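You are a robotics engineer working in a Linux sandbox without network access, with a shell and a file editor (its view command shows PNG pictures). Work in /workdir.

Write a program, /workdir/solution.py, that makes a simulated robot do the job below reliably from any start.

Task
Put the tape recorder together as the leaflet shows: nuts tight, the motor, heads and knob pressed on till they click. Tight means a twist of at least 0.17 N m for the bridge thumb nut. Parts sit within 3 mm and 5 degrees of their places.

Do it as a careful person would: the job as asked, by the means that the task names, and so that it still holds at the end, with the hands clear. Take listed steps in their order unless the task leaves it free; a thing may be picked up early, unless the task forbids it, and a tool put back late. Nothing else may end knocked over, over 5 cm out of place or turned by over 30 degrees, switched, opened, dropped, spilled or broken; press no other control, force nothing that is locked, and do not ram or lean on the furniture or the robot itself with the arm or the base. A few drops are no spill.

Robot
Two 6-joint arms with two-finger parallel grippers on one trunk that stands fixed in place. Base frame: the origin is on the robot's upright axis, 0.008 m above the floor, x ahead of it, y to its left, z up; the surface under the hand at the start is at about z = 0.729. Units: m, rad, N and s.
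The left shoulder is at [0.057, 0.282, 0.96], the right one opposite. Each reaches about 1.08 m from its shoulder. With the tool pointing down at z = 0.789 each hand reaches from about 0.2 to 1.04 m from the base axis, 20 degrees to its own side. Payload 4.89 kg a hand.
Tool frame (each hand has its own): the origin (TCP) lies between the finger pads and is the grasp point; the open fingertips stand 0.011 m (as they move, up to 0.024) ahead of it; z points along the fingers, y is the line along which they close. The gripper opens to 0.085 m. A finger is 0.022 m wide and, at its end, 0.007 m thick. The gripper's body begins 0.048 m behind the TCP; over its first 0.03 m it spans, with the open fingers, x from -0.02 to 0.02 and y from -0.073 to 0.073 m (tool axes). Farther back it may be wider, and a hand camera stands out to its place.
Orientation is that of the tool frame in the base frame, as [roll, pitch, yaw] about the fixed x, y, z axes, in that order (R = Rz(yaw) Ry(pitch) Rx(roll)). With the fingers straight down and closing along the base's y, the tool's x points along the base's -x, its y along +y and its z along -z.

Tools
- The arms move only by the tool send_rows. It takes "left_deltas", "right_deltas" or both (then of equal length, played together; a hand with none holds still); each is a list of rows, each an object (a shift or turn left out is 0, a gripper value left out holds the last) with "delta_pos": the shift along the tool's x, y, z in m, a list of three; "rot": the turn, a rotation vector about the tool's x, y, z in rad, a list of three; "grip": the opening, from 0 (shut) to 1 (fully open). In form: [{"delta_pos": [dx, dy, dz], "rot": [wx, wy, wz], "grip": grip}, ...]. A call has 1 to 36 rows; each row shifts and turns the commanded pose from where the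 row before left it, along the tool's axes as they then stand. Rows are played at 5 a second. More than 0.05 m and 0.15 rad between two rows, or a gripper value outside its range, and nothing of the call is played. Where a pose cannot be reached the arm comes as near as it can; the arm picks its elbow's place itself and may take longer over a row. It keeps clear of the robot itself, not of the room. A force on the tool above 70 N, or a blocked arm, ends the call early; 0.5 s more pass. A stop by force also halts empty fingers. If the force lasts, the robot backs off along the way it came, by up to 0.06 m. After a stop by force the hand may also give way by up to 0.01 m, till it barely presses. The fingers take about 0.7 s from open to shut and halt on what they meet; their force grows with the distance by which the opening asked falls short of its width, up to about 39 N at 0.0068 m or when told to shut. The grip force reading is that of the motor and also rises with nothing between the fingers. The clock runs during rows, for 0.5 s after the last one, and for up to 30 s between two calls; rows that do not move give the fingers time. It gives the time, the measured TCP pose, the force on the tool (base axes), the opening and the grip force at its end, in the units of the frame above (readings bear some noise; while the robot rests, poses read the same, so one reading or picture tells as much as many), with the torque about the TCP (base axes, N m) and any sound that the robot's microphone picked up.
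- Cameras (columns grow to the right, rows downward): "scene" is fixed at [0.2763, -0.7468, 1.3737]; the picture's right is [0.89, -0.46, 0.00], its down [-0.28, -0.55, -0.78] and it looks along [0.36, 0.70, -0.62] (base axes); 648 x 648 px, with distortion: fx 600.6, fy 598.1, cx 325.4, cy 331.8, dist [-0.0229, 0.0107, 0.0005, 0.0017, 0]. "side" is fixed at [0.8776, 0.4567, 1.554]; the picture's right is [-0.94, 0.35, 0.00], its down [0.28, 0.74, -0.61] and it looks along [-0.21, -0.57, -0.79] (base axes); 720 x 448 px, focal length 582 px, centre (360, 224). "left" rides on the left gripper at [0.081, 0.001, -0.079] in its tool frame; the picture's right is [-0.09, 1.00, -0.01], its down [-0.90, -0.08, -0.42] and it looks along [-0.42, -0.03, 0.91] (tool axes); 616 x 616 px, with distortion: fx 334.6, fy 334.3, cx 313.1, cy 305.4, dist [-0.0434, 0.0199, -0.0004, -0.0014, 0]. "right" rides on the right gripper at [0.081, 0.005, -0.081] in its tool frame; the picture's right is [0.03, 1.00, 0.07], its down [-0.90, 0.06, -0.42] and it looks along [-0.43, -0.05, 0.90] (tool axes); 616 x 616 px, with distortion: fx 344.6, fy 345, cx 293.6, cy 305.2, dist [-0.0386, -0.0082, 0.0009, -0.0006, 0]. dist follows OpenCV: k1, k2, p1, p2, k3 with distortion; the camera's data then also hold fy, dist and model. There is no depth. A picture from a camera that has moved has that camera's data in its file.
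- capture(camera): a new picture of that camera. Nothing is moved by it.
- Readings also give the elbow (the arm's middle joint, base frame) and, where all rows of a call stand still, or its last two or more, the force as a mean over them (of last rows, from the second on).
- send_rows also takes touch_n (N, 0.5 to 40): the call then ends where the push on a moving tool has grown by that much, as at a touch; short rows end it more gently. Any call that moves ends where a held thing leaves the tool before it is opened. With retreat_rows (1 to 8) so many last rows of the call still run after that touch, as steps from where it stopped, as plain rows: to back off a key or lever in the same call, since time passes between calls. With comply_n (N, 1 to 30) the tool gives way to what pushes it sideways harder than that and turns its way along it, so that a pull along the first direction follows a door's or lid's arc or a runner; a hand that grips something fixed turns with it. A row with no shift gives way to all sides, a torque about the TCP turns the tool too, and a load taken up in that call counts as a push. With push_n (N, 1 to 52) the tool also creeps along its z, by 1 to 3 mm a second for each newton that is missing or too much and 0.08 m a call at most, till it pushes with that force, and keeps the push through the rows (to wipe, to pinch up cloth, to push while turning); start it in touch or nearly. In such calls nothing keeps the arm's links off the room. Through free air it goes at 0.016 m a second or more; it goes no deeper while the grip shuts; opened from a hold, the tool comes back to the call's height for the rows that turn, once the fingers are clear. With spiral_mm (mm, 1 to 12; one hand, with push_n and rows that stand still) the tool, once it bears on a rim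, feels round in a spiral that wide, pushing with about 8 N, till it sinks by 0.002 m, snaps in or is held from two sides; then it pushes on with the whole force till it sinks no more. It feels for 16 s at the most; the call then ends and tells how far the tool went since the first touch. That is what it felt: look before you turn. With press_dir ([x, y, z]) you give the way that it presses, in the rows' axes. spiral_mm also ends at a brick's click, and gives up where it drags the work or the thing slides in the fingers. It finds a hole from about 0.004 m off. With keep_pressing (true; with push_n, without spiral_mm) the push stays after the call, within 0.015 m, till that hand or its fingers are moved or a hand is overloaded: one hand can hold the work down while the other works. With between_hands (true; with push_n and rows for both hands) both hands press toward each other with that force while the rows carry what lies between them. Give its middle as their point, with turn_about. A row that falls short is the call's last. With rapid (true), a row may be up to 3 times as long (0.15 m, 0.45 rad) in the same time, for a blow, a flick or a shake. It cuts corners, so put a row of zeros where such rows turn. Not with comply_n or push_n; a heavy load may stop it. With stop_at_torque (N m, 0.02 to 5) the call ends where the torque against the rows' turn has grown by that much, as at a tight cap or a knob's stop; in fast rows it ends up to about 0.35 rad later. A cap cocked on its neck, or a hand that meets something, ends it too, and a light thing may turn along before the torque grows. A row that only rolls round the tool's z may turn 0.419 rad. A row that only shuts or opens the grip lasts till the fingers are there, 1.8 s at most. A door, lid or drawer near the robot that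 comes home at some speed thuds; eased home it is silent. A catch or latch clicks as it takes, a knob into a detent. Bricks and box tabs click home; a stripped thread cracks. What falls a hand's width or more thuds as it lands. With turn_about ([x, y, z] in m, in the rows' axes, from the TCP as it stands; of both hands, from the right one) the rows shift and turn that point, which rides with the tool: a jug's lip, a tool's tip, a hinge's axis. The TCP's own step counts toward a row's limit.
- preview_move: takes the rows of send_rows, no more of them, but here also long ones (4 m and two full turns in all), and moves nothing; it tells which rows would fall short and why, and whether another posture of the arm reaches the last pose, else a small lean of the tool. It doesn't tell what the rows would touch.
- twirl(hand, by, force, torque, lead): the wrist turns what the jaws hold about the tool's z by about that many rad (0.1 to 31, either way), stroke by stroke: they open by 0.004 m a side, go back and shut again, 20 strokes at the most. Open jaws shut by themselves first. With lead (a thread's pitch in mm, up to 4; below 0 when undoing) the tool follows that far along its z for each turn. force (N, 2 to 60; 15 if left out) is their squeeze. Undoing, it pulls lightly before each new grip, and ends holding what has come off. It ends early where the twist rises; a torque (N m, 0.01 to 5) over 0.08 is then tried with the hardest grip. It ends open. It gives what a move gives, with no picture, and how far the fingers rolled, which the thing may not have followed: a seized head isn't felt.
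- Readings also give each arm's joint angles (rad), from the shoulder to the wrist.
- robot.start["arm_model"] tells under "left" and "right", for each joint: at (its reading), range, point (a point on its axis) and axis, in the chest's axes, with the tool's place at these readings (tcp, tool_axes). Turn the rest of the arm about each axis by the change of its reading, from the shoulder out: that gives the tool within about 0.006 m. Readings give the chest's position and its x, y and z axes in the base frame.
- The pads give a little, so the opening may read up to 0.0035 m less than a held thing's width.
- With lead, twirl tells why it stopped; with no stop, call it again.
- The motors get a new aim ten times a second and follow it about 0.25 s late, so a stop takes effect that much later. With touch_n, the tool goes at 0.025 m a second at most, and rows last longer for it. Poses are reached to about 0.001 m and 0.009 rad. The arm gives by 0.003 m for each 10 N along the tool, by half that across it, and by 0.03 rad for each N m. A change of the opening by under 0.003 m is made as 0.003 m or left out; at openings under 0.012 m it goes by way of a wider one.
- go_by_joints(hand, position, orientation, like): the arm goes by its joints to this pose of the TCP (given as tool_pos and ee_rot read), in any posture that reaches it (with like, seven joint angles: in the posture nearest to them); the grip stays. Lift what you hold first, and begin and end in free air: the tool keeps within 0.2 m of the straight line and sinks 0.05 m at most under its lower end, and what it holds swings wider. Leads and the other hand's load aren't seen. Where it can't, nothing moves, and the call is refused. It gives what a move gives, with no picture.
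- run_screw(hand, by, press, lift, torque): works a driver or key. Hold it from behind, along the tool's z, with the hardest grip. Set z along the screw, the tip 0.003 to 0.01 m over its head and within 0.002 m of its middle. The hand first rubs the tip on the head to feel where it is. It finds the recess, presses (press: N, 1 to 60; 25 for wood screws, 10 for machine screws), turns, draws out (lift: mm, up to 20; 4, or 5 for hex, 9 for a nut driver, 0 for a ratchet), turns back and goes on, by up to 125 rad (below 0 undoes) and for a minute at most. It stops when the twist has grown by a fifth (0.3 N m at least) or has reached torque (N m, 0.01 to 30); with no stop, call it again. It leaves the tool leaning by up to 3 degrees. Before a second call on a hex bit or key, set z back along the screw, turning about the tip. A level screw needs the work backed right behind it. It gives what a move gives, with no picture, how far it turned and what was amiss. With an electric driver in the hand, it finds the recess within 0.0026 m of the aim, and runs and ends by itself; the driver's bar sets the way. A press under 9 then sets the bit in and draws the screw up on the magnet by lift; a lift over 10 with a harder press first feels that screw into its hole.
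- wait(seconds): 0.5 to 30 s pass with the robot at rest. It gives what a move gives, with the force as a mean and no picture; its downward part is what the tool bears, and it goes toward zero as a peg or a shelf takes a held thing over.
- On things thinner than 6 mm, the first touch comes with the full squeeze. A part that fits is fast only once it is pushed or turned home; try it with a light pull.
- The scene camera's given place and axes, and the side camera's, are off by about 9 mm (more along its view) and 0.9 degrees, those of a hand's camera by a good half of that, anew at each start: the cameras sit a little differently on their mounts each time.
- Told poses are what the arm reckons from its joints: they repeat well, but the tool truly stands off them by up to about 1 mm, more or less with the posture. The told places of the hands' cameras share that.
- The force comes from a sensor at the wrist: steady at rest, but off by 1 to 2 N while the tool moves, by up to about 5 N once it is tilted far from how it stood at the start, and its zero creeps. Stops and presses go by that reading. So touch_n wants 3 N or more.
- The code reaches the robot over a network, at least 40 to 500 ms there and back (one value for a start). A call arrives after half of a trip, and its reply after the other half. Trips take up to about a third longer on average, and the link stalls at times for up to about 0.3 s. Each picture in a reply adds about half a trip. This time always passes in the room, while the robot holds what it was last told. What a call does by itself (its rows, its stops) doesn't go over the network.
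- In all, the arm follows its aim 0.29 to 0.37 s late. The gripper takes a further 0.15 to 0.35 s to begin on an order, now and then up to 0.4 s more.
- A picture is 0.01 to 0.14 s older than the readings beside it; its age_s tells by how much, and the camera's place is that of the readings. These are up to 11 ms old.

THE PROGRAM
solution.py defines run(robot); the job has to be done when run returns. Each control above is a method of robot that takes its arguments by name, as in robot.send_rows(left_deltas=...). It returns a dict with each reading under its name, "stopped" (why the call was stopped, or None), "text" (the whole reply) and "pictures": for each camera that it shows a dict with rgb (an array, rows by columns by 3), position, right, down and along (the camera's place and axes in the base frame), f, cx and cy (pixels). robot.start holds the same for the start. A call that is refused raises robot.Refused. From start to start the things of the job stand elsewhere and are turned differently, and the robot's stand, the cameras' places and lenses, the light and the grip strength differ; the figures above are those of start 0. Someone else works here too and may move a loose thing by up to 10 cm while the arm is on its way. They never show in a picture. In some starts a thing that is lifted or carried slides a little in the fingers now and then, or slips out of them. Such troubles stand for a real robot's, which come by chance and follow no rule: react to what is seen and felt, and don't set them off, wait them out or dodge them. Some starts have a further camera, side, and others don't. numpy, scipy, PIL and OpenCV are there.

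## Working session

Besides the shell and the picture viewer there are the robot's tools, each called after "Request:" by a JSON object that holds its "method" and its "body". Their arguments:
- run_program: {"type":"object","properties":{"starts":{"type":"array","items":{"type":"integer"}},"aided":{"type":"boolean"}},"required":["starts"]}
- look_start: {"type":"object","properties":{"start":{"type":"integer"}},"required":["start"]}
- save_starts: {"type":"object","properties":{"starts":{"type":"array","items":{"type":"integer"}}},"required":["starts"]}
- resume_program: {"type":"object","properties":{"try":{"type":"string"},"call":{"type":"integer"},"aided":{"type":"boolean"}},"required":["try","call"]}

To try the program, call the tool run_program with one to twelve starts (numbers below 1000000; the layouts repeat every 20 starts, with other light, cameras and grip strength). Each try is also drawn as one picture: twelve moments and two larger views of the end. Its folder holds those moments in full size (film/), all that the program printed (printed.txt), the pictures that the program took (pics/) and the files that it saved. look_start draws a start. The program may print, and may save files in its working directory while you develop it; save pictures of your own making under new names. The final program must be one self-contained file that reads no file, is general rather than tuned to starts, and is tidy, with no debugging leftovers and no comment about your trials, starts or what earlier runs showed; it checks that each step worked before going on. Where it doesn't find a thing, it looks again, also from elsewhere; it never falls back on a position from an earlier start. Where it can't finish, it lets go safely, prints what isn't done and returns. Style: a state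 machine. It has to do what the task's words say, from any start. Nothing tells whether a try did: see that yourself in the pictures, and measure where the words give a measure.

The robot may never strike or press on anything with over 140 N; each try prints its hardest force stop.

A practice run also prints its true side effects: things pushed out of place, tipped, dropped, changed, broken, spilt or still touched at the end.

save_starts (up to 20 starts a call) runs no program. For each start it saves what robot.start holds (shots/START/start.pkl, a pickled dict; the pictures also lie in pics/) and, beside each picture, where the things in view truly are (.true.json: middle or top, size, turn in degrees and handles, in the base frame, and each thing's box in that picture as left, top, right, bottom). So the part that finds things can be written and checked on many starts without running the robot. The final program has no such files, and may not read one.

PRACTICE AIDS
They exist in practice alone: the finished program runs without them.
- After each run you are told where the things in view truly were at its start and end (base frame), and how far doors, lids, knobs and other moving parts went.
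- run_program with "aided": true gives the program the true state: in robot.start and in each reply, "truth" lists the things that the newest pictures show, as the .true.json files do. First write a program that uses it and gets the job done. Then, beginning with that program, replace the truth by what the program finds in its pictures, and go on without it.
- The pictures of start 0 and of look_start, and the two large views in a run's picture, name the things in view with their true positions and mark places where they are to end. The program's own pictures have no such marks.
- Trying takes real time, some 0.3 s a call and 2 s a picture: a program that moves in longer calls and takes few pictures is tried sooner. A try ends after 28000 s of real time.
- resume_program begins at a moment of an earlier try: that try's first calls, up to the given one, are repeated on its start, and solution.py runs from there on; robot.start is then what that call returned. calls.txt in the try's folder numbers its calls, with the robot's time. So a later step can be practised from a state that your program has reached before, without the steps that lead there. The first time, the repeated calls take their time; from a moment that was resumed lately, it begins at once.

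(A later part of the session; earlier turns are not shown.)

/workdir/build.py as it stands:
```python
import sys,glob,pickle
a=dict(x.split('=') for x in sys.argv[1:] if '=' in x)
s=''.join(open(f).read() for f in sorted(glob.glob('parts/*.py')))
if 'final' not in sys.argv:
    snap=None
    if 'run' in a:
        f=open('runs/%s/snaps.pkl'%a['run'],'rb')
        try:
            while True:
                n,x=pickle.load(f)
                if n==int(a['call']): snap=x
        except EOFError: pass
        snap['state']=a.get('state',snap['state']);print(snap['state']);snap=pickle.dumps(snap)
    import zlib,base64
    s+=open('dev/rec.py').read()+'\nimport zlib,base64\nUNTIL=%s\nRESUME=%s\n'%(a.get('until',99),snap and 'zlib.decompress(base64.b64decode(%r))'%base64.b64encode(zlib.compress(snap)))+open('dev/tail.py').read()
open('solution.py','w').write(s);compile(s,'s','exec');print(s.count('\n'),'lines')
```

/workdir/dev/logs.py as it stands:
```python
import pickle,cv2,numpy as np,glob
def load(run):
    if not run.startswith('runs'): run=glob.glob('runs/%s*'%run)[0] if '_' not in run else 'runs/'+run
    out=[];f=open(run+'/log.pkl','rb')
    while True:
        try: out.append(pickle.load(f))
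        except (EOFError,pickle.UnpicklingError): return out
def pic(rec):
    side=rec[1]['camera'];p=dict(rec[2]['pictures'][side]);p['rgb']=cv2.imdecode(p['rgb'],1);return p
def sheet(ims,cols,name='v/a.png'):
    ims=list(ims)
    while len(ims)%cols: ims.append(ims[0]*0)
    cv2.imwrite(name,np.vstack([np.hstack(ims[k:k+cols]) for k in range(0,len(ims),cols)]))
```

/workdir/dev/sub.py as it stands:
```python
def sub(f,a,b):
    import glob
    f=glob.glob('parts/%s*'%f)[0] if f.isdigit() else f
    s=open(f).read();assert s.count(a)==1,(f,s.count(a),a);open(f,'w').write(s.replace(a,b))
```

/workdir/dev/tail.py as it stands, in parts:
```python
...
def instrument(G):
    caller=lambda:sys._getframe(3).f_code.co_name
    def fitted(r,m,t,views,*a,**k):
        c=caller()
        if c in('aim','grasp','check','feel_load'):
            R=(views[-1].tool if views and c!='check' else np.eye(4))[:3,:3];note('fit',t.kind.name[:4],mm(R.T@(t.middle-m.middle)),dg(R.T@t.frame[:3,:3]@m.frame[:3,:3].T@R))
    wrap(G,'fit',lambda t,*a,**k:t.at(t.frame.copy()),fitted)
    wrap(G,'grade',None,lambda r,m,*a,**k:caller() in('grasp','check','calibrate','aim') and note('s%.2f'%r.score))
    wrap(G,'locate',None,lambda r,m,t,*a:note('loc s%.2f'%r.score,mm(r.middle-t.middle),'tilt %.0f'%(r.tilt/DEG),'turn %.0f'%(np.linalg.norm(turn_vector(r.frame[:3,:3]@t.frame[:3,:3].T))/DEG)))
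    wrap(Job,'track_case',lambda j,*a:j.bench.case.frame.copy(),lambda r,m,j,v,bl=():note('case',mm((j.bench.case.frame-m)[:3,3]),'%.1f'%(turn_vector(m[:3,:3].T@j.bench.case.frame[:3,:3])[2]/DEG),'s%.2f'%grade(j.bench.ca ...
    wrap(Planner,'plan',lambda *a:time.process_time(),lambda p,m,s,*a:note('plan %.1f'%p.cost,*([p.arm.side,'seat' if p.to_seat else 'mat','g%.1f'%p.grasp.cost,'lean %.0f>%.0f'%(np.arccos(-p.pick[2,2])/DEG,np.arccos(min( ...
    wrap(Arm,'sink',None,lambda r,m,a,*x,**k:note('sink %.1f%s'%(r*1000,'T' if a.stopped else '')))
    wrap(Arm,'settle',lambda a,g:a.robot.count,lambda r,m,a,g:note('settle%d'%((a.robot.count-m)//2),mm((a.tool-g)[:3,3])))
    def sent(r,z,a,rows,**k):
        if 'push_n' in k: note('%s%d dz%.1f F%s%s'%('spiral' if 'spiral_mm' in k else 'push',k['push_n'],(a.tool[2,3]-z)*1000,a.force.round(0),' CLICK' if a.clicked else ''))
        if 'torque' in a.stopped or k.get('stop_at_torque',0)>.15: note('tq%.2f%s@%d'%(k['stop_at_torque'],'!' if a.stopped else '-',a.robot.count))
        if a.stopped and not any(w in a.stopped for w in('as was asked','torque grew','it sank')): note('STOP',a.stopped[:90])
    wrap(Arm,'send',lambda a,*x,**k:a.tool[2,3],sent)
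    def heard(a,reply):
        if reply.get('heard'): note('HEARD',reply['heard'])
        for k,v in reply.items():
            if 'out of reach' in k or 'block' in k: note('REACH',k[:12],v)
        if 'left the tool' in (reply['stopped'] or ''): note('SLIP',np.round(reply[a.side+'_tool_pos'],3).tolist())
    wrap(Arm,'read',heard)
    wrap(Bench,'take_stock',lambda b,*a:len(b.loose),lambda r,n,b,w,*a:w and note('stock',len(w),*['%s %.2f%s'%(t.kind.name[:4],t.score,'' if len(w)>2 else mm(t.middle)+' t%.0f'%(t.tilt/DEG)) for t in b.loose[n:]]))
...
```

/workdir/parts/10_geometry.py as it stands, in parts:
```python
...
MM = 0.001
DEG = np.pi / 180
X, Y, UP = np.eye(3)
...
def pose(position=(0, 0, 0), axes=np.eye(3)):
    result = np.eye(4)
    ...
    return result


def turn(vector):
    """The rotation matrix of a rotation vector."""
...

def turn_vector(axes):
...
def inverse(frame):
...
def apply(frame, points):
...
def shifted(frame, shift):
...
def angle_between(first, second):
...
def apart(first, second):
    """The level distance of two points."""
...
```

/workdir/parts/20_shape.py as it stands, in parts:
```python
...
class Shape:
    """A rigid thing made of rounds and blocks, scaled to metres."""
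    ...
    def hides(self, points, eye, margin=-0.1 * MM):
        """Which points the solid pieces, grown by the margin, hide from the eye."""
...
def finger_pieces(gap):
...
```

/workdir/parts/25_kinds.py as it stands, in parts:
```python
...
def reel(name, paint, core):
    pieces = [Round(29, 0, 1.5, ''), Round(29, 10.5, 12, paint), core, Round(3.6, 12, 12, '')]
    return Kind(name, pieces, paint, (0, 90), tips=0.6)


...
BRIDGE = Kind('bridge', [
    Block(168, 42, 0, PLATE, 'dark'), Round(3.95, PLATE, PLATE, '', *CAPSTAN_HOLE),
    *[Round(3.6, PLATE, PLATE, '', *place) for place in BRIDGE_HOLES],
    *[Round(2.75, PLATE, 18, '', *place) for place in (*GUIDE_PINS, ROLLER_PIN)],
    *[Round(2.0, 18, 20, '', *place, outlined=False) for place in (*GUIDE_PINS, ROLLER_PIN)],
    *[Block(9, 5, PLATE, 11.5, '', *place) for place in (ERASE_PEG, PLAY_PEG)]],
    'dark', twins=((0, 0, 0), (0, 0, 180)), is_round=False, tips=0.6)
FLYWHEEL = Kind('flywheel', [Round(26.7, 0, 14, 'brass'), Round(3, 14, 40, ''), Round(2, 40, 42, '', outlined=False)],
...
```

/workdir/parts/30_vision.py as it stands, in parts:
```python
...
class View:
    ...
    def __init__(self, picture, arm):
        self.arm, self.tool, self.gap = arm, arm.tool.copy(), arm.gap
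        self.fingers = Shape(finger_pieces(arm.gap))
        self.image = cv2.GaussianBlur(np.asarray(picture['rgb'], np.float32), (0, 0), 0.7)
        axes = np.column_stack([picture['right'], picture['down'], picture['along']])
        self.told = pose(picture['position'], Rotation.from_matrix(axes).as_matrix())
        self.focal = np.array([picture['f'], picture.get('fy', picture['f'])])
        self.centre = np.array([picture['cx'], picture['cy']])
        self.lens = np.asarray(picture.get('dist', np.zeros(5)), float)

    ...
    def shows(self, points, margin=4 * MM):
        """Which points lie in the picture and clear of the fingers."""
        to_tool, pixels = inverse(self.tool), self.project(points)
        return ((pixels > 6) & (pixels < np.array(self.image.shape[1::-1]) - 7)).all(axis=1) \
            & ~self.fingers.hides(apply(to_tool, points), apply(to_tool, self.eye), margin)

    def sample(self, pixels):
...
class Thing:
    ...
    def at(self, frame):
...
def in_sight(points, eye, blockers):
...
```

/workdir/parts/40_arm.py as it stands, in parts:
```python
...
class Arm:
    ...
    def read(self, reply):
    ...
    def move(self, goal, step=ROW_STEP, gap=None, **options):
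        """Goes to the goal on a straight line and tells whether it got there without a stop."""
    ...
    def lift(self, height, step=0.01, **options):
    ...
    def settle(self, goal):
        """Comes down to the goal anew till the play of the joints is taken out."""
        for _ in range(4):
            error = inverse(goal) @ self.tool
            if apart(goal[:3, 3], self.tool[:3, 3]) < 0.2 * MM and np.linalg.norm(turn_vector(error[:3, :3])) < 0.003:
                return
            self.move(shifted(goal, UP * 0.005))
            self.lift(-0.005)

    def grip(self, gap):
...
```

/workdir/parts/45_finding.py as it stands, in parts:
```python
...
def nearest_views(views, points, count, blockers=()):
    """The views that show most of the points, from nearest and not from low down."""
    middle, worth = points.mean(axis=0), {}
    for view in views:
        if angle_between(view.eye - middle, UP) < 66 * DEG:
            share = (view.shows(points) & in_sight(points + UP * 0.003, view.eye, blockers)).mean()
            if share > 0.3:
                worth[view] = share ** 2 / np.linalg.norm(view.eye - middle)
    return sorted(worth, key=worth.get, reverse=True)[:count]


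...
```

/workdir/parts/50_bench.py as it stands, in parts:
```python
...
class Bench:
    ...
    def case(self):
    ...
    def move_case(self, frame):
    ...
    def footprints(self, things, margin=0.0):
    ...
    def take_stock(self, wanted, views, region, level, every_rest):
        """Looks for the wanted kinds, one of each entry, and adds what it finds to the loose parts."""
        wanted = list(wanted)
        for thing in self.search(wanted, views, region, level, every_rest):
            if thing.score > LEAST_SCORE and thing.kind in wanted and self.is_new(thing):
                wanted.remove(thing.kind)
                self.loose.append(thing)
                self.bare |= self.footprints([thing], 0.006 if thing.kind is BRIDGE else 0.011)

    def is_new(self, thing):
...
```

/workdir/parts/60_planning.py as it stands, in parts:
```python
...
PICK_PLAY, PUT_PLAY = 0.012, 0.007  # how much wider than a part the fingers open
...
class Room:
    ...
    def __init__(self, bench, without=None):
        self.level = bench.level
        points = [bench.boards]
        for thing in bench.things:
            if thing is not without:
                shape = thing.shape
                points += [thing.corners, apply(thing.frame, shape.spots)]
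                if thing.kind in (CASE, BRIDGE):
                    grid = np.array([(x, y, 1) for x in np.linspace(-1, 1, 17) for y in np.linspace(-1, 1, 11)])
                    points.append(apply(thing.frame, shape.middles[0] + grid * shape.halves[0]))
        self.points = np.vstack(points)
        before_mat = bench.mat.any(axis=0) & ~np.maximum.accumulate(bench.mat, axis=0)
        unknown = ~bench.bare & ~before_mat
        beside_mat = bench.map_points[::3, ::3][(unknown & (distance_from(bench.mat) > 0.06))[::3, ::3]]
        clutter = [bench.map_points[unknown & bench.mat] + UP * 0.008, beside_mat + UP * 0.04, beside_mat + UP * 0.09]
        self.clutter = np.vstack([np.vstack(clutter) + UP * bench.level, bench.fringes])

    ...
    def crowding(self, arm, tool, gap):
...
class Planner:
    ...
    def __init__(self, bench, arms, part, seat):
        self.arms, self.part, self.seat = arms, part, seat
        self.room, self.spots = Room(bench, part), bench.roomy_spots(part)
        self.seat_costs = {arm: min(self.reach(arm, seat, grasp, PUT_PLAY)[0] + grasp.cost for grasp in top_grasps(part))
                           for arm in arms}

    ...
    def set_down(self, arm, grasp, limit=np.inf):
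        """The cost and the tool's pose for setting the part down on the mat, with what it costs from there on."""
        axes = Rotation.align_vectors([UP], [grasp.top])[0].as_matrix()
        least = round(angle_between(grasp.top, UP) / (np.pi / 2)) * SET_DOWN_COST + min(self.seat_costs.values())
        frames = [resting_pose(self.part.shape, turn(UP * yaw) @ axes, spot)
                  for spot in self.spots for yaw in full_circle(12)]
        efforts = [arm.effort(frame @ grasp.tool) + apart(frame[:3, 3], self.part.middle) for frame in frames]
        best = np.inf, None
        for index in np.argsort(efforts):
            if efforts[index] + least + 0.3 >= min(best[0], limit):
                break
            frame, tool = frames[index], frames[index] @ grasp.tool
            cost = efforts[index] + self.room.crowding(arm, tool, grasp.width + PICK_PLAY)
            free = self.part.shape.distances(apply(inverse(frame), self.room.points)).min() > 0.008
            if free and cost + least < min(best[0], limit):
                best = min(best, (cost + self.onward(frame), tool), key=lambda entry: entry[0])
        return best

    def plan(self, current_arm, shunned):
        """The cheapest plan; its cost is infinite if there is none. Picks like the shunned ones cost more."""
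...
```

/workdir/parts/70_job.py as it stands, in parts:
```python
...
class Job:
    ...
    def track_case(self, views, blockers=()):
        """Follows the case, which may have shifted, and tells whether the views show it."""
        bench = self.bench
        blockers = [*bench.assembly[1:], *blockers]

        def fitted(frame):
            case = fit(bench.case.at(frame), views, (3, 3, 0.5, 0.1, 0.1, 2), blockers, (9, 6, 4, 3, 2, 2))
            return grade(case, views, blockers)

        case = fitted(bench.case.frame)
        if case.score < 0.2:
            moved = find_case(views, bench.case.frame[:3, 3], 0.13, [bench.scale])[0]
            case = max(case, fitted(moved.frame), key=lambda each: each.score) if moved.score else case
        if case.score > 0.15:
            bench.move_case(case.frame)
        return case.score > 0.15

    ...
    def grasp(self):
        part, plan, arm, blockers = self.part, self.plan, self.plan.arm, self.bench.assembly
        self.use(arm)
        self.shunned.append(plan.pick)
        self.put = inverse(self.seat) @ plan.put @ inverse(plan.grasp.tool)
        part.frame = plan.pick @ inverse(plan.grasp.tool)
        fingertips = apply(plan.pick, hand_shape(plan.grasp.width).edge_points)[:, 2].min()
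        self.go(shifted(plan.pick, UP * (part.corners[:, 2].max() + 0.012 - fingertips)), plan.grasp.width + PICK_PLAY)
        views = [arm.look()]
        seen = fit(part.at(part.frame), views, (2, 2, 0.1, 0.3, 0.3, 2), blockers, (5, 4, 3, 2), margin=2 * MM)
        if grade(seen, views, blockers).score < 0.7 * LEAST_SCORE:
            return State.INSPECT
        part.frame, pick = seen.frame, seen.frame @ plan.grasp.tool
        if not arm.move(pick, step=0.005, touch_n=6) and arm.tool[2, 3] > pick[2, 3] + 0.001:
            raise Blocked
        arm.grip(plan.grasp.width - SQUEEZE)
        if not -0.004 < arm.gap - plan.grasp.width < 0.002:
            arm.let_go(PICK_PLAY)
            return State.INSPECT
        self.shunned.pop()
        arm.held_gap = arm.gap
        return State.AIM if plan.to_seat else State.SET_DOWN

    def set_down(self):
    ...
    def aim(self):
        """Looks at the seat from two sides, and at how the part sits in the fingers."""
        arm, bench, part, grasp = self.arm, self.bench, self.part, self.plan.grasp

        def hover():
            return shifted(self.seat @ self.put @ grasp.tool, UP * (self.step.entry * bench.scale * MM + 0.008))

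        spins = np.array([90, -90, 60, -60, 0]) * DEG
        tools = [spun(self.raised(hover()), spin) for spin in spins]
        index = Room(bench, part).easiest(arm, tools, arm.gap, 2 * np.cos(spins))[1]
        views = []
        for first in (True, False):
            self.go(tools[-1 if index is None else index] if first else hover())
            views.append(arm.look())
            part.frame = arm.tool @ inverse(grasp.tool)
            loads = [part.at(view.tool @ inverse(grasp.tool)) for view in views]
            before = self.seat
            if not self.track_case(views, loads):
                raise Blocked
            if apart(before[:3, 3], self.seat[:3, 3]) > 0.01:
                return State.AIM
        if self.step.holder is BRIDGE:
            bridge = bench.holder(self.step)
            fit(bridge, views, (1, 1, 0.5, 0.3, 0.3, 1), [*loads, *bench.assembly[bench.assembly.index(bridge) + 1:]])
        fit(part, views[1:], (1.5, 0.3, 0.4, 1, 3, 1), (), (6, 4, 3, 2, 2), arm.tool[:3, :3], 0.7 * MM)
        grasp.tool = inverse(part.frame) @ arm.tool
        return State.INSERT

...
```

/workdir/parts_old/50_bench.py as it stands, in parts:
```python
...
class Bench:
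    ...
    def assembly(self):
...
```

```bash
cd /workdir && cat > dev/calls.py <<'E'
import sys
exec(open('dev/logs.py').read())
from scipy.spatial.transform import Rotation
np.set_printoptions(precision=1,suppress=True,linewidth=200)
L=load(sys.argv[1]);side='right'
for rng in sys.argv[2:]:
  a,b=map(int,rng.split('-'))
  for i in range(a+1,min(b+1,len(L))):
    n,k,r=L[i]
    if n=='capture': print(i,'capture');continue
    if 'refused' in r: print(i,n,r);continue
    s=''
    for sd in('left','right'):
        if sd+'_deltas' in k:
            side=sd;rows=k[sd+'_deltas'];R=Rotation.from_euler('xyz',r[sd+'_ee_rot']).as_matrix()
            s='%s%d d%s r%s g%s'%(sd[0],len(rows),R@np.sum([x.get('delta_pos',[0,0,0]) for x in rows],0)*1000,np.degrees(np.sum([x.get('rot',[0,0,0]) for x in rows],0)),[round(x['grip']*85,1) for x in rows if 'grip' in x])
    R=Rotation.from_euler('xyz',r[side+'_ee_rot']).as_matrix()
    print(i,s or n,*['%s=%s'%(x[:5],v) for x,v in k.items() if 'deltas' not in x and x!='press_dir'],'->',np.array(r[side+'_tool_pos'])*1000,np.degrees([R[0,2],R[1,2],np.arctan2(-R[0,1],R[1,1])]),'F',np.array(r[side+'_ft_force']),'Tz%.2f'%r[side+'_wrist_torque'][2],'gap %.1f %.0fN'%(r[side+'_finger_gap']*1000,r[side+'_finger_force']),(r['stopped'] or '')[:30],r.get('heard') or '')
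E
python dev/calls.py 014_start0 310-320 385-390 234-244 61-65 338-341
```

```text
311 r1 d[ 1.2  0.1 -0.7] r[-0.4 -0.6  0.2] g[] -> [ 712.8 -209.6  828.6] [0.6 0.  7.1] F [-0.1  0.  -0.1] Tz0.01 gap 36.6 32N  
312 r1 d[ 0. -0. -5.] r[0. 0. 0.] g[] -> [ 712.8 -209.8  823.3] [0.6 0.  7.1] F [ 0.3 -0.1  0.4] Tz0.00 gap 36.6 33N  
313 r1 d[-0.  -0.4  5.7] r[-0.2  0.1  0.2] g[] -> [ 712.5 -210.7  829.4] [0.6 0.  6.6] F [0.5 0.  0.7] Tz-0.01 gap 36.6 33N  
314 r1 d[ 0.  0. -5.] r[0. 0. 0.] g[] -> [ 712.6 -210.9  824.3] [0.6 0.  6.6] F [ 0.7 -0.1  0.4] Tz0.00 gap 36.6 32N  
315 r1 d[0.2 0.7 4.7] r[-0.2  0.2 -0.2] g[] -> [ 712.9 -210.   828.9] [0.1 0.3 6.6] F [ 0.7 -0.1 -0.3] Tz0.00 gap 36.6 33N  
316 r1 d[ 0. -0. -5.] r[0. 0. 0.] g[] -> [ 713.4 -209.8  823.7] [0.1 0.2 6.6] F [ 0.  -0.4  0.2] Tz0.01 gap 36.6 33N  
317 r1 d[-0.7 -0.4  5.3] r[ 0.1 -0.3 -0.3] g[] -> [ 711.9 -209.4  829.5] [0.9 0.5 7.1] F [ 0.2 -0.4 -0.4] Tz0.00 gap 36.6 32N  
318 r1 d[ 0.  0. -5.] r[0. 0. 0.] g[] -> [ 711.8 -210.   824. ] [0.9 0.5 7.1] F [ 0.  -0.1  0.7] Tz0.01 gap 36.6 33N  
319 r14 d[  0.   -0.1 -41. ] r[0. 0. 0.] g[] touch=8 -> [ 712.2 -209.9  785.5] [0.9 0.4 7.1] F [-1.5 -0.5  5.2] Tz0.00 gap 36.6 33N  
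320 r1 d[0. 0. 0.] r[0. 0. 0.] g[43.6] -> [ 712.2 -209.9  785.5] [0.9 0.5 7.1] F [-0.2 -0.2  0.9] Tz0.01 gap 43.7 0N  
386 wait secon=0.5 -> [ 401.4 -450.3 1035.5] [ 0.1  0.1 -0. ] F [ 0.9 -0.2  0.2] Tz-0.01 gap 85.1 0N  
387 capture
388 l6 d[ -0.2   0.  -29.8] r[ 0.2  0.  -0.1] g[] touch=6 -> [534.2  -1.4 754. ] [  0.7   0.8 -29.8] F [ 0.6 -0.6  0.2] Tz0.02 gap 50.7 0N  
389 l1 d[0. 0. 0.] r[0. 0. 0.] g[29.7] -> [533.9  -1.7 756.5] [  0.8   1.  -29.8] F [0.1 0.4 7.4] Tz0.00 gap 30.0 1N  
390 l1 d[0. 0. 0.] r[0. 0. 0.] g[42.0] -> [533.7  -1.8 756.6] [  0.8   1.2 -29.8] F [ 1.2 -0.3  0.5] Tz0.00 gap 42.2 0N  
235 r1 d[ 0.1 -0.9  0.3] r[-0.3  0.8 -0.1] g[] -> [ 664.7 -156.   812.6] [-0.7 -0.7 67.2] F [0.4 0.  0.5] Tz0.00 gap 27.8 38N  
236 r1 d[-0.  0. -5.] r[0. 0. 0.] g[] -> [ 664.6 -155.9  807. ] [-0.7 -0.7 67.2] F [ 0.3 -0.7  0.5] Tz0.02 gap 27.8 38N  
237 r1 d[-0.1 -0.2  4.8] r[ 0.3 -0.2  0.3] g[] -> [ 665.  -155.8  812.2] [-0.3 -0.8 66.7] F [ 0.1 -0.5 -0.1] Tz0.00 gap 27.8 38N  
238 r1 d[-0.  0. -5.] r[0. 0. 0.] g[] -> [ 664.9 -156.1  806.6] [-0.3 -0.8 66.7] F [-0.2  0.1  0.3] Tz0.02 gap 27.8 38N  
239 r1 d[-0.3 -0.1  5.2] r[-0.2 -0.1 -0.2] g[] -> [ 664.2 -155.7  812.1] [-0.5 -0.2 67. ] F [0.  0.  0.4] Tz0.00 gap 27.8 38N  
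240 r1 d[ 0. -0. -5.] r[0. 0. 0.] g[] -> [ 663.9 -155.5  806.7] [-0.3 -0.3 67.2] F [0.4 0.  0.7] Tz0.02 gap 27.8 38N  
241 r1 d[ 0.6 -0.6  5.1] r[0.1 0.3 0.3] g[] -> [ 665.  -156.8  812.1] [-0.6 -0.8 66.7] F [ 0.4 -0.6  0. ] Tz0.00 gap 27.8 38N  
242 r1 d[-0. -0. -5.] r[0. 0. 0.] g[] -> [ 665.1 -156.7  807.2] [-0.7 -0.8 66.7] F [-0.3 -0.2  0. ] Tz0.01 gap 27.8 38N  
243 r8 d[  0.1   0.1 -21.1] r[0. 0. 0.] g[] touch=8 -> [ 665.  -155.9  788.7] [-0.6 -0.5 66.7] F [-0.8  3.1  5.9] Tz0.02 gap 27.8 39N  
244 r1 d[0. 0. 0.] r[0. 0. 0.] g[34.8] -> [ 665.  -155.9  788.6] [-0.6 -0.5 66.7] F [ 0.5 -0.4  0.6] Tz0.02 gap 34.4 0N  
62 l8 d[  0.1  -0.2 -36.9] r[-0.1 -0.2  0.2] g[] touch=6 -> [681.8 174.9 758.9] [-11.8  36.5 -72.3] F [ 0.6  2.4 -0.8] Tz0.20 gap 24.8 0N  
63 l1 d[0. 0. 0.] r[0. 0. 0.] g[3.5] -> [681.7 174.9 759. ] [-11.8  36.5 -72.3] F [ 0.6  2.2 -0.5] Tz0.23 gap 12.9 30N  
64 l7 d[-0.1  0.2 95.8] r[0. 0. 0.] g[] -> [681.6 174.8 855.2] [-11.9  36.4 -72.3] F [ 0.7  2.5 -1.4] Tz0.20 gap 12.9 30N  
65 l14 d[-27.  -33.1  15.1] r[  0.2 -83.  -66.2] g[] -> [652.9 153.7 871.2] [ 26.4  -5.1 -11.4] F [-0.4 -0.6  0.1] Tz0.05 gap 4.1 0N stopped in row 12 (left hand): 
339 l6 d[ -0.   -0.5 -28.2] r[ 0.3 -0.1  0.1] g[] touch=6 -> [795.1 109.5 753.6] [0.4 0.6 3.9] F [ 0.8 -0.3  1.2] Tz0.02 gap 50.7 0N  
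340 l1 d[0. 0. 0.] r[0. 0. 0.] g[29.7] -> [795.1 109.6 753.7] [0.4 0.6 3.4] F [ 0.3 -0.2  0.7] Tz0.01 gap 38.9 32N  
341 l7 d[-0.2 -0.  95.6] r[0. 0. 0.] g[] -> [794.9 109.4 843.1] [0.5 0.6 3.4] F [ 0.4 -0.5  0.5] Tz-0.02 gap 30.0 0N stopped in row 7 (left hand):  
```

```bash
cd /workdir && cat > dev/e1.py <<'E'
exec(open('dev/sub.py').read())
sub('30',"""        self.fingers = Shape(finger_pieces(arm.gap))
""","""        self.fingers, self.loads = Shape(finger_pieces(arm.gap)), []
""")
sub('30','''"""Which points lie in the picture and clear of the fingers."""''','''"""Which points lie in the picture, clear of the fingers and of what they hold."""''')
sub('30',"""            & ~self.fingers.hides(apply(to_tool, points), apply(to_tool, self.eye), margin)
""","""            & ~self.fingers.hides(apply(to_tool, points), apply(to_tool, self.eye), margin) \\
            & in_sight(points, self.eye, self.loads)
""")
sub('45',"if angle_between(view.eye - middle, UP) < 66 * DEG:","if len(views) == 1 or angle_between(view.eye - middle, UP) < 66 * DEG:")
sub('40','''        """Comes down to the goal anew till the play of the joints is taken out."""
        for _ in range(4):
            error = inverse(goal) @ self.tool
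            if apart(goal[:3, 3], self.tool[:3, 3]) < 0.2 * MM and np.linalg.norm(turn_vector(error[:3, :3])) < 0.003:
                return
            self.move(shifted(goal, UP * 0.005))
            self.lift(-0.005)
''','''        """Goes to the goal, and takes out the error that the play of the joints leaves in its place."""
        self.move(goal)
        for _ in range(5):
            if apart(goal[:3, 3], self.tool[:3, 3]) > 0.25 * MM:
                self.move(pose(goal[:3, 3], self.tool[:3, :3]))
''')
sub('25',"is_round=False, tips=0.6)","is_round=False, tips=-1.2)")
sub('25',"(0, 90), tips=0.6)","(0, 90), tips=-0.3)")
sub('50',"""                self.bare |= self.footprints([thing], 0.006 if thing.kind is BRIDGE else 0.011)
""","""        self.bare |= self.footprints([thing for thing in self.loose if thing.kind is not BRIDGE], 0.011)
""")
sub('60',"unknown = ~bench.bare & ~before_mat","unknown = ~bench.bare & ~before_mat & ~bench.footprints(bench.loose, 0.006)")
sub('60',"self.arms, self.part, self.seat = arms, part, seat","self.bench, self.arms, self.part, self.seat = bench, arms, part, seat")
sub('60',"""            cost = efforts[index] + self.room.crowding(arm, tool, grasp.width + PICK_PLAY)
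""","""            covered = self.bench.footprints([self.part.at(frame)]) & ~self.bench.bare
            cost = efforts[index] + self.room.crowding(arm, tool, grasp.width + PICK_PLAY) + np.sqrt(covered.sum())
""")
sub('70',"""        self.shunned.pop()
        arm.held_gap = arm.gap
""","""        self.shunned.pop()
        arm.held_gap, error = arm.gap, inverse(pick) @ arm.tool
        plan.grasp.tool = plan.grasp.tool @ pose(error[:3, 3] * (1, 0, 1), turn(turn_vector(error[:3, :3]) * Y))
""")
sub('70',"""            loads = [part.at(view.tool @ inverse(grasp.tool)) for view in views]
            before = self.seat
            if not self.track_case(views, loads):
""","""            views[-1].loads, before = [part.at(part.frame)], self.seat
            if not self.track_case(views):
""")
sub('70',"[*loads, *bench.assembly[bench.assembly.index(bridge) + 1:]])","bench.assembly[bench.assembly.index(bridge) + 1:])\n        views[1].loads = []")
sub('70',"if case.score < 0.2:\n            moved","if case.score < 0.15:\n            moved")
sub('70',"""        if case.score > 0.15:
            bench.move_case(case.frame)
        return case.score > 0.15""","""        if case.score > 0.08:
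            bench.move_case(case.frame)
        return case.score > 0.08""")
sub('dev/tail.py',"(a.robot.count-m)//2","a.robot.count-m")
E
python dev/e1.py && python build.py && grep -h "AIM>INSERT\|INSERT>\|CHECK>" runs/014_start[12]/trace.txt | cut -c1-230 | tail -27
```

```text
1826 lines
201 t385 flywheel AIM>INSERT: case (0.3 -0.3 -0.3) 0.1 s0.16 ; case (0.3 0.2 -0.0) -0.0 s0.17 ; fit flyw (-0.9 -0.2 0.0) <-0.3 -0.3 0.0> TRUE (0.1 -0.3 0.7) t1 y0
209 t399 flywheel INSERT>CHECK: settle4 (-0.1 -0.3 -0.5); sink 3.3T TRUE (0.3 -0.4 0.2) t0 y0
219 t409 flywheel CHECK>CHOOSE: case (-0.3 -0.1 0.2) -0.0 s0.29 ; fit flyw (0.3 -0.2 0.9) <-0.2 -0.1 0.0>; s0.57
239 t448 idler AIM>INSERT: case (0.3 -0.1 0.9) 0.2 s0.36 ; case (0.2 0.1 -0.2) 0.0 s0.28 ; fit idle (-0.9 -0.1 0.5) <-0.0 -1.2 0.0> TRUE (-0.7 -0.5 0.4) t1 y0
247 t461 idler INSERT>CHECK: settle4 (-0.8 -0.2 -0.3); sink 2.9 TRUE (-1.1 -0.4 1.1) t0 y0
257 t472 idler CHECK>CHOOSE: case (0.1 -0.2 -0.1) 0.0 s0.33 ; fit idle (-0.3 -0.2 0.2) <-1.0 -0.0 -0.0>; s0.43
277 t511 platter AIM>INSERT: case (-0.6 0.2 -0.6) -0.2 s0.25 ; case (0.0 -0.0 -0.1) -0.0 s0.31 ; fit plat (-0.2 -0.3 -0.0) <0.2 0.3 0.0> TRUE (0.2 0.2 1.2) t0 y0
285 t525 platter INSERT>CHECK: settle4 (0.5 -0.2 0.3); sink 2.5T TRUE (0.2 0.2 1.4) t0 y0
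295 t535 platter CHECK>CHOOSE: case (0.1 0.3 0.0) 0.1 s0.26 ; fit plat (-0.1 -0.1 1.0) <-0.4 0.2 0.0>; s0.53
314 t571 platter AIM>INSERT: case (0.2 -0.2 -0.2) -0.0 s0.27 ; case (0.1 -0.0 0.1) 0.0 s0.23 ; fit plat (0.3 0.0 -0.0) <-0.3 0.3 0.0> TRUE (0.5 0.5 1.0) t1 y0
322 t585 platter INSERT>CHECK: settle4 (-0.2 -0.1 -0.5); sink 2.3 TRUE (0.2 -0.1 1.6) t0 y0
332 t595 platter CHECK>CHOOSE: case (-0.0 -0.0 0.2) -0.0 s0.19 ; fit plat (-0.2 -0.3 0.8) <-0.2 0.2 -0.0>; s0.55
81 t200 motor AIM>INSERT: case (-0.2 0.2 0.1) -0.0 s0.30 ; case (0.0 0.0 -0.0) -0.0 s0.30 ; fit moto (0.1 -0.1 0.2) <0.4 0.2 -0.0> TRUE (-0.1 -0.0 -0.5) t0 y0
89 t222 motor INSERT>CHECK: settle4 (0.2 -0.1 -0.2); sink 3.1T; push15 dz-0.2 F[-4.  2. 13.]; push22 dz-1.1 F[-6.  2. 21.]; HEARD snap; push30 dz-1.1 F[-10.   2.  29.] CLICK TRUE (-0.7 0.5 0.4) t0 y0
103 t234 motor CHECK>CHOOSE: case (-0.1 -0.1 -0.1) -0.0 s0.36 ; fit moto (0.3 0.1 0.1) <-0.0 -0.2 -0.0>; s0.56
122 t276 flywheel AIM>INSERT: case (0.1 -0.1 0.2) 0.0 s0.16 ; case (0.2 0.1 -0.2) -0.1 s0.20 ; fit flyw (0.2 0.2 0.1) <0.2 0.8 0.0> TRUE (0.3 -0.3 0.4) t1 y0
130 t290 flywheel INSERT>CHECK: settle4 (0.1 0.1 -0.1); sink 2.8T TRUE (-0.1 -1.0 0.5) t0 y0
140 t301 flywheel CHECK>CHOOSE: case (0.0 0.0 0.3) 0.1 s0.30 ; fit flyw (0.6 -0.1 -0.7) <-0.1 0.5 0.0>; s0.57
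160 t347 idler AIM>INSERT: case (-0.5 -0.6 -1.2) 0.0 s0.29 ; case (0.2 -0.1 -0.0) 0.1 s0.31 ; fit idle (-0.8 -0.0 0.8) <-0.3 0.9 0.0> TRUE (-0.2 0.5 1.9) t1 y0
168 t362 idler INSERT>CHECK: settle4 (-0.0 0.0 -0.3); sink 3.3 TRUE (-0.3 0.1 1.3) t0 y0
178 t376 idler CHECK>CHOOSE: case (-0.3 0.1 -0.3) -0.1 s0.37 ; fit idle (0.3 0.4 0.2) <0.0 -0.1 0.0>; s0.52
198 t423 platter AIM>INSERT: case (0.4 0.6 0.9) -0.0 s0.36 ; case (-0.1 0.1 0.1) -0.0 s0.28 ; fit plat (-0.5 0.1 0.1) <-0.4 0.8 0.0> TRUE (0.7 -0.1 -0.4) t1 y0
206 t439 platter INSERT>CHECK: settle4 (-0.3 0.2 -0.2); sink 2.6 TRUE (0.1 -0.2 0.1) t0 y0
216 t450 platter CHECK>CHOOSE: case (0.2 0.3 0.1) 0.1 s0.30 ; fit plat (0.0 -0.1 0.7) <-0.1 0.0 0.0>; s0.58
236 t496 platter AIM>INSERT: case (-0.2 -1.3 -0.5) 0.1 s0.19 ; case (-0.1 0.1 -0.3) -0.0 s0.31 ; fit plat (0.2 -0.0 -0.4) <0.4 -0.2 0.0> TRUE (0.3 0.7 1.3) t0 y0
244 t513 platter INSERT>CHECK: settle4 (-0.2 0.8 0.2); sink 2.8T TRUE (-0.1 0.1 1.0) t0 y0
254 t524 platter CHECK>CHOOSE: case (-0.0 0.1 0.2) -0.0 s0.35 ; fit plat (-0.3 0.3 -0.7) <0.3 -0.4 -0.0>; s0.58
```

Request:
{"method": "run_program", "body": {"starts": [0,3,4,5,6,7], "aided": true}}

```text
start 0: the program ran to its end; ended at 1004 s after 531 calls; force stops 0; side effects: none; picture: runs/015_start0/film.png
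truly, at the start (base frame, m): tape recorder case middle [0.676, -0.162, 0.762], turned -93.0 degrees; capstan flywheel middle [0.513, 0.063, 0.749], turned -39.0 degrees; idler wheel middle [0.606, -0.342, 0.735], turned -169.0 degrees; reel platter middle [0.591, 0.211, 0.737], turned -2.0 degrees; reel platter middle [0.503, -0.004, 0.737], turned 64.0 degrees; head bridge middle [0.794, 0.11, 0.738], turned 4.0 degrees; pinch roller middle [0.497, -0.397, 0.735], turned -3.0 degrees; tape guide middle [0.486, -0.158, 0.736], turned 28.0 degrees; tape guide middle [0.562, -0.231, 0.736], turned 146.0 degrees; full tape reel middle [0.804, -0.007, 0.735], turned -10.0 degrees; empty tape reel middle [0.615, 0.019, 0.735], turned 39.0 degrees; tape motor middle [0.673, 0.205, 0.743], turned 108.0 degrees; bridge thumb nut middle [0.584, 0.155, 0.736], turned -109.0 degrees; bridge thumb nut middle [0.52, -0.23, 0.736], turned 69.0 degrees; erase head middle [0.812, -0.319, 0.735], turned 160.0 degrees; play head middle [0.615, 0.095, 0.735], turned 7.0 degrees
truly, at the end (base frame, m): tape recorder case middle [0.675, -0.162, 0.762], turned -93.0 degrees; capstan flywheel middle [0.65, -0.192, 0.78], turned -73.0 degrees; idler wheel middle [0.664, -0.156, 0.767], turned -92.0 degrees; reel platter middle [0.711, -0.21, 0.769], turned -35.0 degrees; reel platter middle [0.716, -0.118, 0.769], turned 51.0 degrees; head bridge middle [0.64, -0.161, 0.786], turned -93.0 degrees; pinch roller middle [0.497, -0.397, 0.735], turned -3.0 degrees; tape guide middle [0.486, -0.158, 0.736], turned 28.0 degrees; tape guide middle [0.562, -0.231, 0.736], turned 146.0 degrees; full tape reel middle [0.804, -0.007, 0.735], turned -10.0 degrees; empty tape reel middle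 [0.615, 0.019, 0.735], turned 39.0 degrees; tape motor middle [0.673, -0.136, 0.756], turned 89.0 degrees; bridge thumb nut middle [0.703, -0.07, 0.766], turned -25.0 degrees; bridge thumb nut middle [0.642, -0.094, 0.789], turned -107.0 degrees; erase head middle [0.812, -0.319, 0.735], turned 160.0 degrees; play head middle [0.615, 0.095, 0.735], turned 7.0 degrees
Not fitted: thumb nut, play head, erase head, tape guide, tape guide, pinch roller, empty reel, full reel, knob
left 9 t1004 bridge:AIM>HUNT(slip) thumb nut:AIM>RECOVER thumb nut:CHECK>HUNT thumb nut:INSPECT>INSPECT thumb nut:INSPECT>INSPECT thumb nut:INSPECT>INSPECT thumb nut:INSPECT>INSPECT thumb nut:INSPECT>INSPECT thumb nut:INSPECT>INSPECT thumb nut:INSPECT>INSPECT thumb nut:INSPECT>INSPECT thumb nut:INSPECT>INSPECT thumb nut:INSPECT>INSPECT

start 3: the program ran to its end; ended at 986 s after 564 calls; force stops 0; side effects: none; picture: runs/015_start3/film.png
truly, at the start (base frame, m): tape recorder case middle [0.718, 0.128, 0.776], turned -87.0 degrees; capstan flywheel middle [0.655, 0.342, 0.76], turned -158.0 degrees; idler wheel middle [0.762, -0.101, 0.744], turned 15.0 degrees; reel platter middle [0.564, 0.288, 0.747], turned -139.0 degrees; reel platter middle [0.556, 0.217, 0.747], turned 90.0 degrees; head bridge middle [0.513, -0.097, 0.749], turned -71.0 degrees; pinch roller middle [0.608, 0.053, 0.745], turned 16.0 degrees; tape guide middle [0.863, -0.216, 0.745], turned -179.0 degrees; tape guide middle [0.687, -0.094, 0.745], turned 76.0 degrees; full tape reel middle [0.795, 0.379, 0.744], turned -78.0 degrees; empty tape reel middle [0.701, -0.186, 0.744], turned -49.0 degrees; tape motor middle [0.555, 0.35, 0.754], turned -108.0 degrees; bridge thumb nut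 middle [0.474, 0.101, 0.746], turned 43.0 degrees; bridge thumb nut middle [0.826, -0.053, 0.746], turned -5.0 degrees; erase head middle [0.592, -0.005, 0.745], turned -131.0 degrees; play head middle [0.504, 0.221, 0.745], turned -30.0 degrees
truly, at the end (base frame, m): tape recorder case middle [0.718, 0.128, 0.776], turned -87.0 degrees; capstan flywheel middle [0.691, 0.091, 0.795], turned -146.0 degrees; idler wheel middle [0.705, 0.133, 0.781], turned 67.0 degrees; reel platter middle [0.763, 0.077, 0.783], turned -157.0 degrees; reel platter middle [0.759, 0.181, 0.783], turned 93.0 degrees; head bridge middle [0.678, 0.126, 0.803], turned -87.0 degrees; pinch roller middle [0.608, 0.053, 0.745], turned 16.0 degrees; tape guide middle [0.863, -0.216, 0.745], turned -179.0 degrees; tape guide middle [0.687, -0.094, 0.745], turned 76.0 degrees; full tape reel middle [0.795, 0.379, 0.744], turned -78.0 degrees; empty tape reel middle [0.701, -0.186, 0.744], turned -49.0 degrees; tape motor middle [0.712, 0.156, 0.768], turned -49.0 degrees; bridge thumb nut middle [0.575, 0.234, 0.746], turned 163.0 degrees; bridge thumb nut middle [0.826, -0.053, 0.746], turned -5.0 degrees; erase head middle [0.592, -0.005, 0.745], turned -131.0 degrees; play head middle [0.504, 0.221, 0.745], turned -30.0 degrees
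Not fitted: thumb nut, thumb nut, play head, erase head, tape guide, tape guide, pinch roller, empty reel, full reel, knob
left 10 t986 thumb nut:AIM>RECOVER thumb nut:SET_DOWN>RECOVER thumb nut:AIM>RECOVER thumb nut:AIM>RECOVER thumb nut:AIM>RECOVER thumb nut:AIM>RECOVER thumb nut:AIM>RECOVER thumb nut:AIM>RECOVER thumb nut:AIM>RECOVER thumb nut:AIM>RECOVER thumb nut:AIM>RECOVER thumb nut:AIM>RECOVER

start 4: the program ran to its end; ended at 1059 s after 546 calls; force stops 0; side effects: none; picture: runs/015_start4/film.png
truly, at the start (base frame, m): tape recorder case middle [0.743, 0.084, 0.784], turned -103.0 degrees; capstan flywheel middle [0.764, 0.282, 0.768], turned 78.0 degrees; idler wheel middle [0.534, -0.117, 0.753], turned 90.0 degrees; reel platter middle [0.598, -0.07, 0.756], turned -167.0 degrees; reel platter middle [0.748, -0.082, 0.756], turned 11.0 degrees; head bridge middle [0.548, 0.066, 0.766], turned -82.0 degrees; pinch roller middle [0.576, -0.236, 0.753], turned -46.0 degrees; tape guide middle [0.55, 0.18, 0.754], turned 96.0 degrees; tape guide middle [0.87, 0.033, 0.754], turned 108.0 degrees; full tape reel middle [0.677, -0.154, 0.753], turned -130.0 degrees; empty tape reel middle [0.852, -0.141, 0.753], turned 48.0 degrees; tape motor middle [0.622, 0.28, 0.762], turned 46.0 degrees; bridge thumb nut middle [0.951, 0.295, 0.754], turned 44.0 degrees; bridge thumb nut middle [0.539, 0.304, 0.754], turned 6.0 degrees; erase head middle [0.599, -0.128, 0.753], turned -104.0 degrees; play head middle [0.563, 0.403, 0.753], turned 59.0 degrees
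truly, at the end (base frame, m): tape recorder case middle [0.743, 0.084, 0.784], turned -103.0 degrees; capstan flywheel middle [0.707, 0.055, 0.805], turned 56.0 degrees; idler wheel middle [0.732, 0.094, 0.79], turned 118.0 degrees; reel platter middle [0.774, 0.023, 0.792], turned -179.0 degrees; reel platter middle [0.798, 0.126, 0.792], turned 88.0 degrees; head bridge middle [0.704, 0.093, 0.812], turned -103.0 degrees; pinch roller middle [0.576, -0.236, 0.753], turned -46.0 degrees; tape guide middle [0.55, 0.18, 0.754], turned 96.0 degrees; tape guide middle [0.87, 0.033, 0.754], turned 108.0 degrees; full tape reel middle [0.677, -0.154, 0.753], turned -130.0 degrees; empty tape reel middle [0.852, -0.141, 0.753], turned 48.0 degrees; tape motor middle [0.745, 0.114, 0.777], turned 57.0 degrees; bridge thumb nut middle [0.951, 0.295, 0.754], turned 44.0 degrees; bridge thumb nut middle [0.617, 0.181, 0.754], turned -55.0 degrees; erase head middle [0.599, -0.128, 0.753], turned -104.0 degrees; play head middle [0.563, 0.403, 0.753], turned 59.0 degrees
Not fitted: thumb nut, thumb nut, play head, erase head, tape guide, tape guide, pinch roller, empty reel, full reel, knob
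left 10 t1059 flywheel:AIM>HUNT(slip) thumb nut:AIM>RECOVER thumb nut:AIM>RECOVER thumb nut:AIM>RECOVER thumb nut:AIM>RECOVER thumb nut:AIM>RECOVER thumb nut:AIM>RECOVER thumb nut:AIM>RECOVER thumb nut:AIM>RECOVER thumb nut:AIM>RECOVER thumb nut:AIM>RECOVER

start 5: the program ran to its end; ended at 245 s after 138 calls; force stops 0; side effects: none; picture: runs/015_start5/film.png
truly, at the start (base frame, m): tape recorder case middle [0.819, -0.041, 0.765], turned -97.0 degrees; capstan flywheel middle [0.888, 0.121, 0.751], turned 80.0 degrees; idler wheel middle [0.871, -0.361, 0.737], turned 53.0 degrees; reel platter middle [0.809, -0.206, 0.74], turned 89.0 degrees; reel platter middle [0.878, 0.215, 0.74], turned 53.0 degrees; head bridge middle [0.622, 0.02, 0.747], turned -89.0 degrees; pinch roller middle [0.677, -0.302, 0.738], turned 99.0 degrees; tape guide middle [0.649, -0.206, 0.738], turned 176.0 degrees; tape guide middle [0.784, -0.319, 0.738], turned -100.0 degrees; full tape reel middle [0.69, 0.21, 0.737], turned 5.0 degrees; empty tape reel middle [0.722, -0.384, 0.737], turned 11.0 degrees; tape motor middle [0.758, 0.133, 0.746], turned -96.0 degrees; bridge thumb nut middle [0.808, 0.169, 0.739], turned -86.0 degrees; bridge thumb nut middle [0.612, -0.267, 0.739], turned -29.0 degrees; erase head middle [0.589, -0.292, 0.738], turned 32.0 degrees; play head middle [0.637, 0.219, 0.738], turned 23.0 degrees
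truly, at the end (base frame, m): tape recorder case middle [0.819, -0.041, 0.765], turned -97.0 degrees; capstan flywheel middle [0.888, 0.121, 0.751], turned 80.0 degrees; idler wheel middle [0.871, -0.361, 0.737], turned 53.0 degrees; reel platter middle [0.809, -0.206, 0.74], turned 89.0 degrees; reel platter middle [0.878, 0.215, 0.74], turned 53.0 degrees; head bridge middle [0.622, 0.02, 0.747], turned -89.0 degrees; pinch roller middle [0.677, -0.302, 0.738], turned 99.0 degrees; tape guide middle [0.649, -0.206, 0.738], turned 176.0 degrees; tape guide middle [0.784, -0.319, 0.738], turned -100.0 degrees; full tape reel middle [0.69, 0.21, 0.737], turned 5.0 degrees; empty tape reel middle [0.722, -0.384, 0.737], turned 11.0 degrees; tape motor middle [0.819, 0.089, 0.746], turned -137.0 degrees; bridge thumb nut middle [0.808, 0.169, 0.739], turned -86.0 degrees; bridge thumb nut middle [0.612, -0.267, 0.739], turned -29.0 degrees; erase head middle [0.589, -0.292, 0.738], turned 32.0 degrees; play head middle [0.637, 0.219, 0.738], turned 23.0 degrees
Not fitted: motor, flywheel, idler, platter, platter, bridge, thumb nut, thumb nut, play head, erase head, tape guide, tape guide, pinch roller, empty reel, full reel, knob
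left 16 t245 motor:GRASP>INSPECT motor:INSPECT>HUNT motor:INSPECT>INSPECT motor:INSPECT>INSPECT motor:INSPECT>INSPECT motor:INSPECT>INSPECT motor:INSPECT>INSPECT motor:INSPECT>INSPECT motor:INSPECT>INSPECT motor:INSPECT>INSPECT motor:INSPECT>INSPECT motor:INSPECT>INSPECT

start 6: the program ran to its end; ended at 1267 s after 660 calls; force stops 0; side effects: none; picture: runs/015_start6/film.png
truly, at the start (base frame, m): tape recorder case middle [0.759, 0.235, 0.772], turned -71.0 degrees; capstan flywheel middle [0.809, 0.527, 0.757], turned 106.0 degrees; idler wheel middle [0.68, 0.008, 0.743], turned -90.0 degrees; reel platter middle [0.609, -0.073, 0.746], turned 143.0 degrees; reel platter middle [0.675, 0.067, 0.746], turned -32.0 degrees; head bridge middle [0.57, 0.185, 0.756], turned -79.0 degrees; pinch roller middle [0.65, 0.381, 0.743], turned 11.0 degrees; tape guide middle [0.612, 0.402, 0.744], turned 64.0 degrees; tape guide middle [0.756, 0.502, 0.744], turned 126.0 degrees; full tape reel middle [0.76, 0.052, 0.743], turned 149.0 degrees; empty tape reel middle [0.901, 0.015, 0.743], turned 81.0 degrees; tape motor middle [0.523, 0.307, 0.752], turned -125.0 degrees; bridge thumb nut middle [0.66, -0.068, 0.744], turned 110.0 degrees; bridge thumb nut middle [0.561, -0.121, 0.744], turned -22.0 degrees; erase head middle [0.575, 0.502, 0.743], turned 52.0 degrees; play head middle [0.677, 0.503, 0.743], turned 141.0 degrees
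truly, at the end (base frame, m): tape recorder case middle [0.759, 0.234, 0.772], turned -71.0 degrees; capstan flywheel middle [0.745, 0.195, 0.791], turned 125.0 degrees; idler wheel middle [0.745, 0.236, 0.777], turned 9.0 degrees; reel platter middle [0.813, 0.201, 0.779], turned 172.0 degrees; reel platter middle [0.781, 0.294, 0.779], turned -23.0 degrees; head bridge middle [0.723, 0.221, 0.798], turned -71.0 degrees; pinch roller middle [0.65, 0.381, 0.743], turned 11.0 degrees; tape guide middle [0.612, 0.402, 0.744], turned 64.0 degrees; tape guide middle [0.756, 0.502, 0.744], turned 126.0 degrees; full tape reel middle [0.76, 0.052, 0.743], turned 149.0 degrees; empty tape reel middle [0.901, 0.015, 0.743], turned 81.0 degrees; tape motor middle [0.745, 0.259, 0.765], turned 134.0 degrees; bridge thumb nut middle [0.698, 0.288, 0.8], turned 23.0 degrees; bridge thumb nut middle [0.655, 0.13, 0.744], turned 132.0 degrees; erase head middle [0.575, 0.502, 0.743], turned 52.0 degrees; play head middle [0.677, 0.503, 0.743], turned 141.0 degrees
Not fitted: thumb nut, play head, erase head, tape guide, tape guide, pinch roller, empty reel, full reel, knob
left 9 t1267 motor:AIM>HUNT(slip) thumb nut:AIM>RECOVER thumb nut:AIM>RECOVER thumb nut:AIM>RECOVER thumb nut:AIM>RECOVER thumb nut:AIM>RECOVER thumb nut:AIM>RECOVER thumb nut:AIM>RECOVER thumb nut:AIM>RECOVER thumb nut:AIM>RECOVER thumb nut:SET_DOWN>HUNT(slip) thumb nut:AIM>RECOVER thumb nut:AIM>RECOVER thumb nut:AIM>RECOVER

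start 7: the program ran to its end; ended at 1038 s after 486 calls; force stops 0; side effects: none; picture: runs/015_start7/film.png
truly, at the start (base frame, m): tape recorder case middle [0.771, 0.051, 0.777], turned -60.0 degrees; capstan flywheel middle [0.966, 0.366, 0.761], turned -54.0 degrees; idler wheel middle [0.644, -0.192, 0.746], turned 159.0 degrees; reel platter middle [0.794, -0.174, 0.749], turned 39.0 degrees; reel platter middle [0.701, -0.131, 0.749], turned 32.0 degrees; head bridge middle [0.619, 0.007, 0.759], turned 103.0 degrees; pinch roller middle [0.697, 0.218, 0.747], turned 117.0 degrees; tape guide middle [0.753, -0.188, 0.747], turned 159.0 degrees; tape guide middle [0.598, 0.251, 0.747], turned -168.0 degrees; full tape reel middle [0.868, -0.18, 0.746], turned 156.0 degrees; empty tape reel middle [0.848, -0.264, 0.746], turned -69.0 degrees; tape motor middle [0.894, 0.236, 0.756], turned -165.0 degrees; bridge thumb nut middle [0.675, 0.246, 0.748], turned 1.0 degrees; bridge thumb nut middle [0.813, 0.31, 0.748], turned 23.0 degrees; erase head middle [0.854, -0.092, 0.747], turned -85.0 degrees; play head middle [0.676, -0.293, 0.747], turned 137.0 degrees
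truly, at the end (base frame, m): tape recorder case middle [0.771, 0.051, 0.777], turned -60.0 degrees; capstan flywheel middle [0.765, 0.008, 0.796], turned -24.0 degrees; idler wheel middle [0.757, 0.05, 0.782], turned -121.0 degrees; reel platter middle [0.833, 0.028, 0.784], turned 48.0 degrees; reel platter middle [0.783, 0.116, 0.784], turned 52.0 degrees; head bridge middle [0.737, 0.031, 0.803], turned -60.0 degrees; pinch roller middle [0.697, 0.218, 0.747], turned 117.0 degrees; tape guide middle [0.753, -0.188, 0.747], turned 159.0 degrees; tape guide middle [0.598, 0.251, 0.747], turned -168.0 degrees; full tape reel middle [0.868, -0.18, 0.746], turned 156.0 degrees; empty tape reel middle [0.848, -0.264, 0.746], turned -69.0 degrees; tape motor middle [0.753, 0.074, 0.769], turned 129.0 degrees; bridge thumb nut middle [0.6, 0.15, 0.748], turned 61.0 degrees; bridge thumb nut middle [0.813, 0.31, 0.748], turned 23.0 degrees; erase head middle [0.854, -0.092, 0.747], turned -85.0 degrees; play head middle [0.676, -0.293, 0.747], turned 137.0 degrees
Not fitted: thumb nut, thumb nut, play head, erase head, tape guide, tape guide, pinch roller, empty reel, full reel, knob
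left 10 t1038 thumb nut:AIM>RECOVER thumb nut:AIM>RECOVER thumb nut:AIM>RECOVER thumb nut:AIM>RECOVER thumb nut:AIM>RECOVER thumb nut:AIM>RECOVER
```

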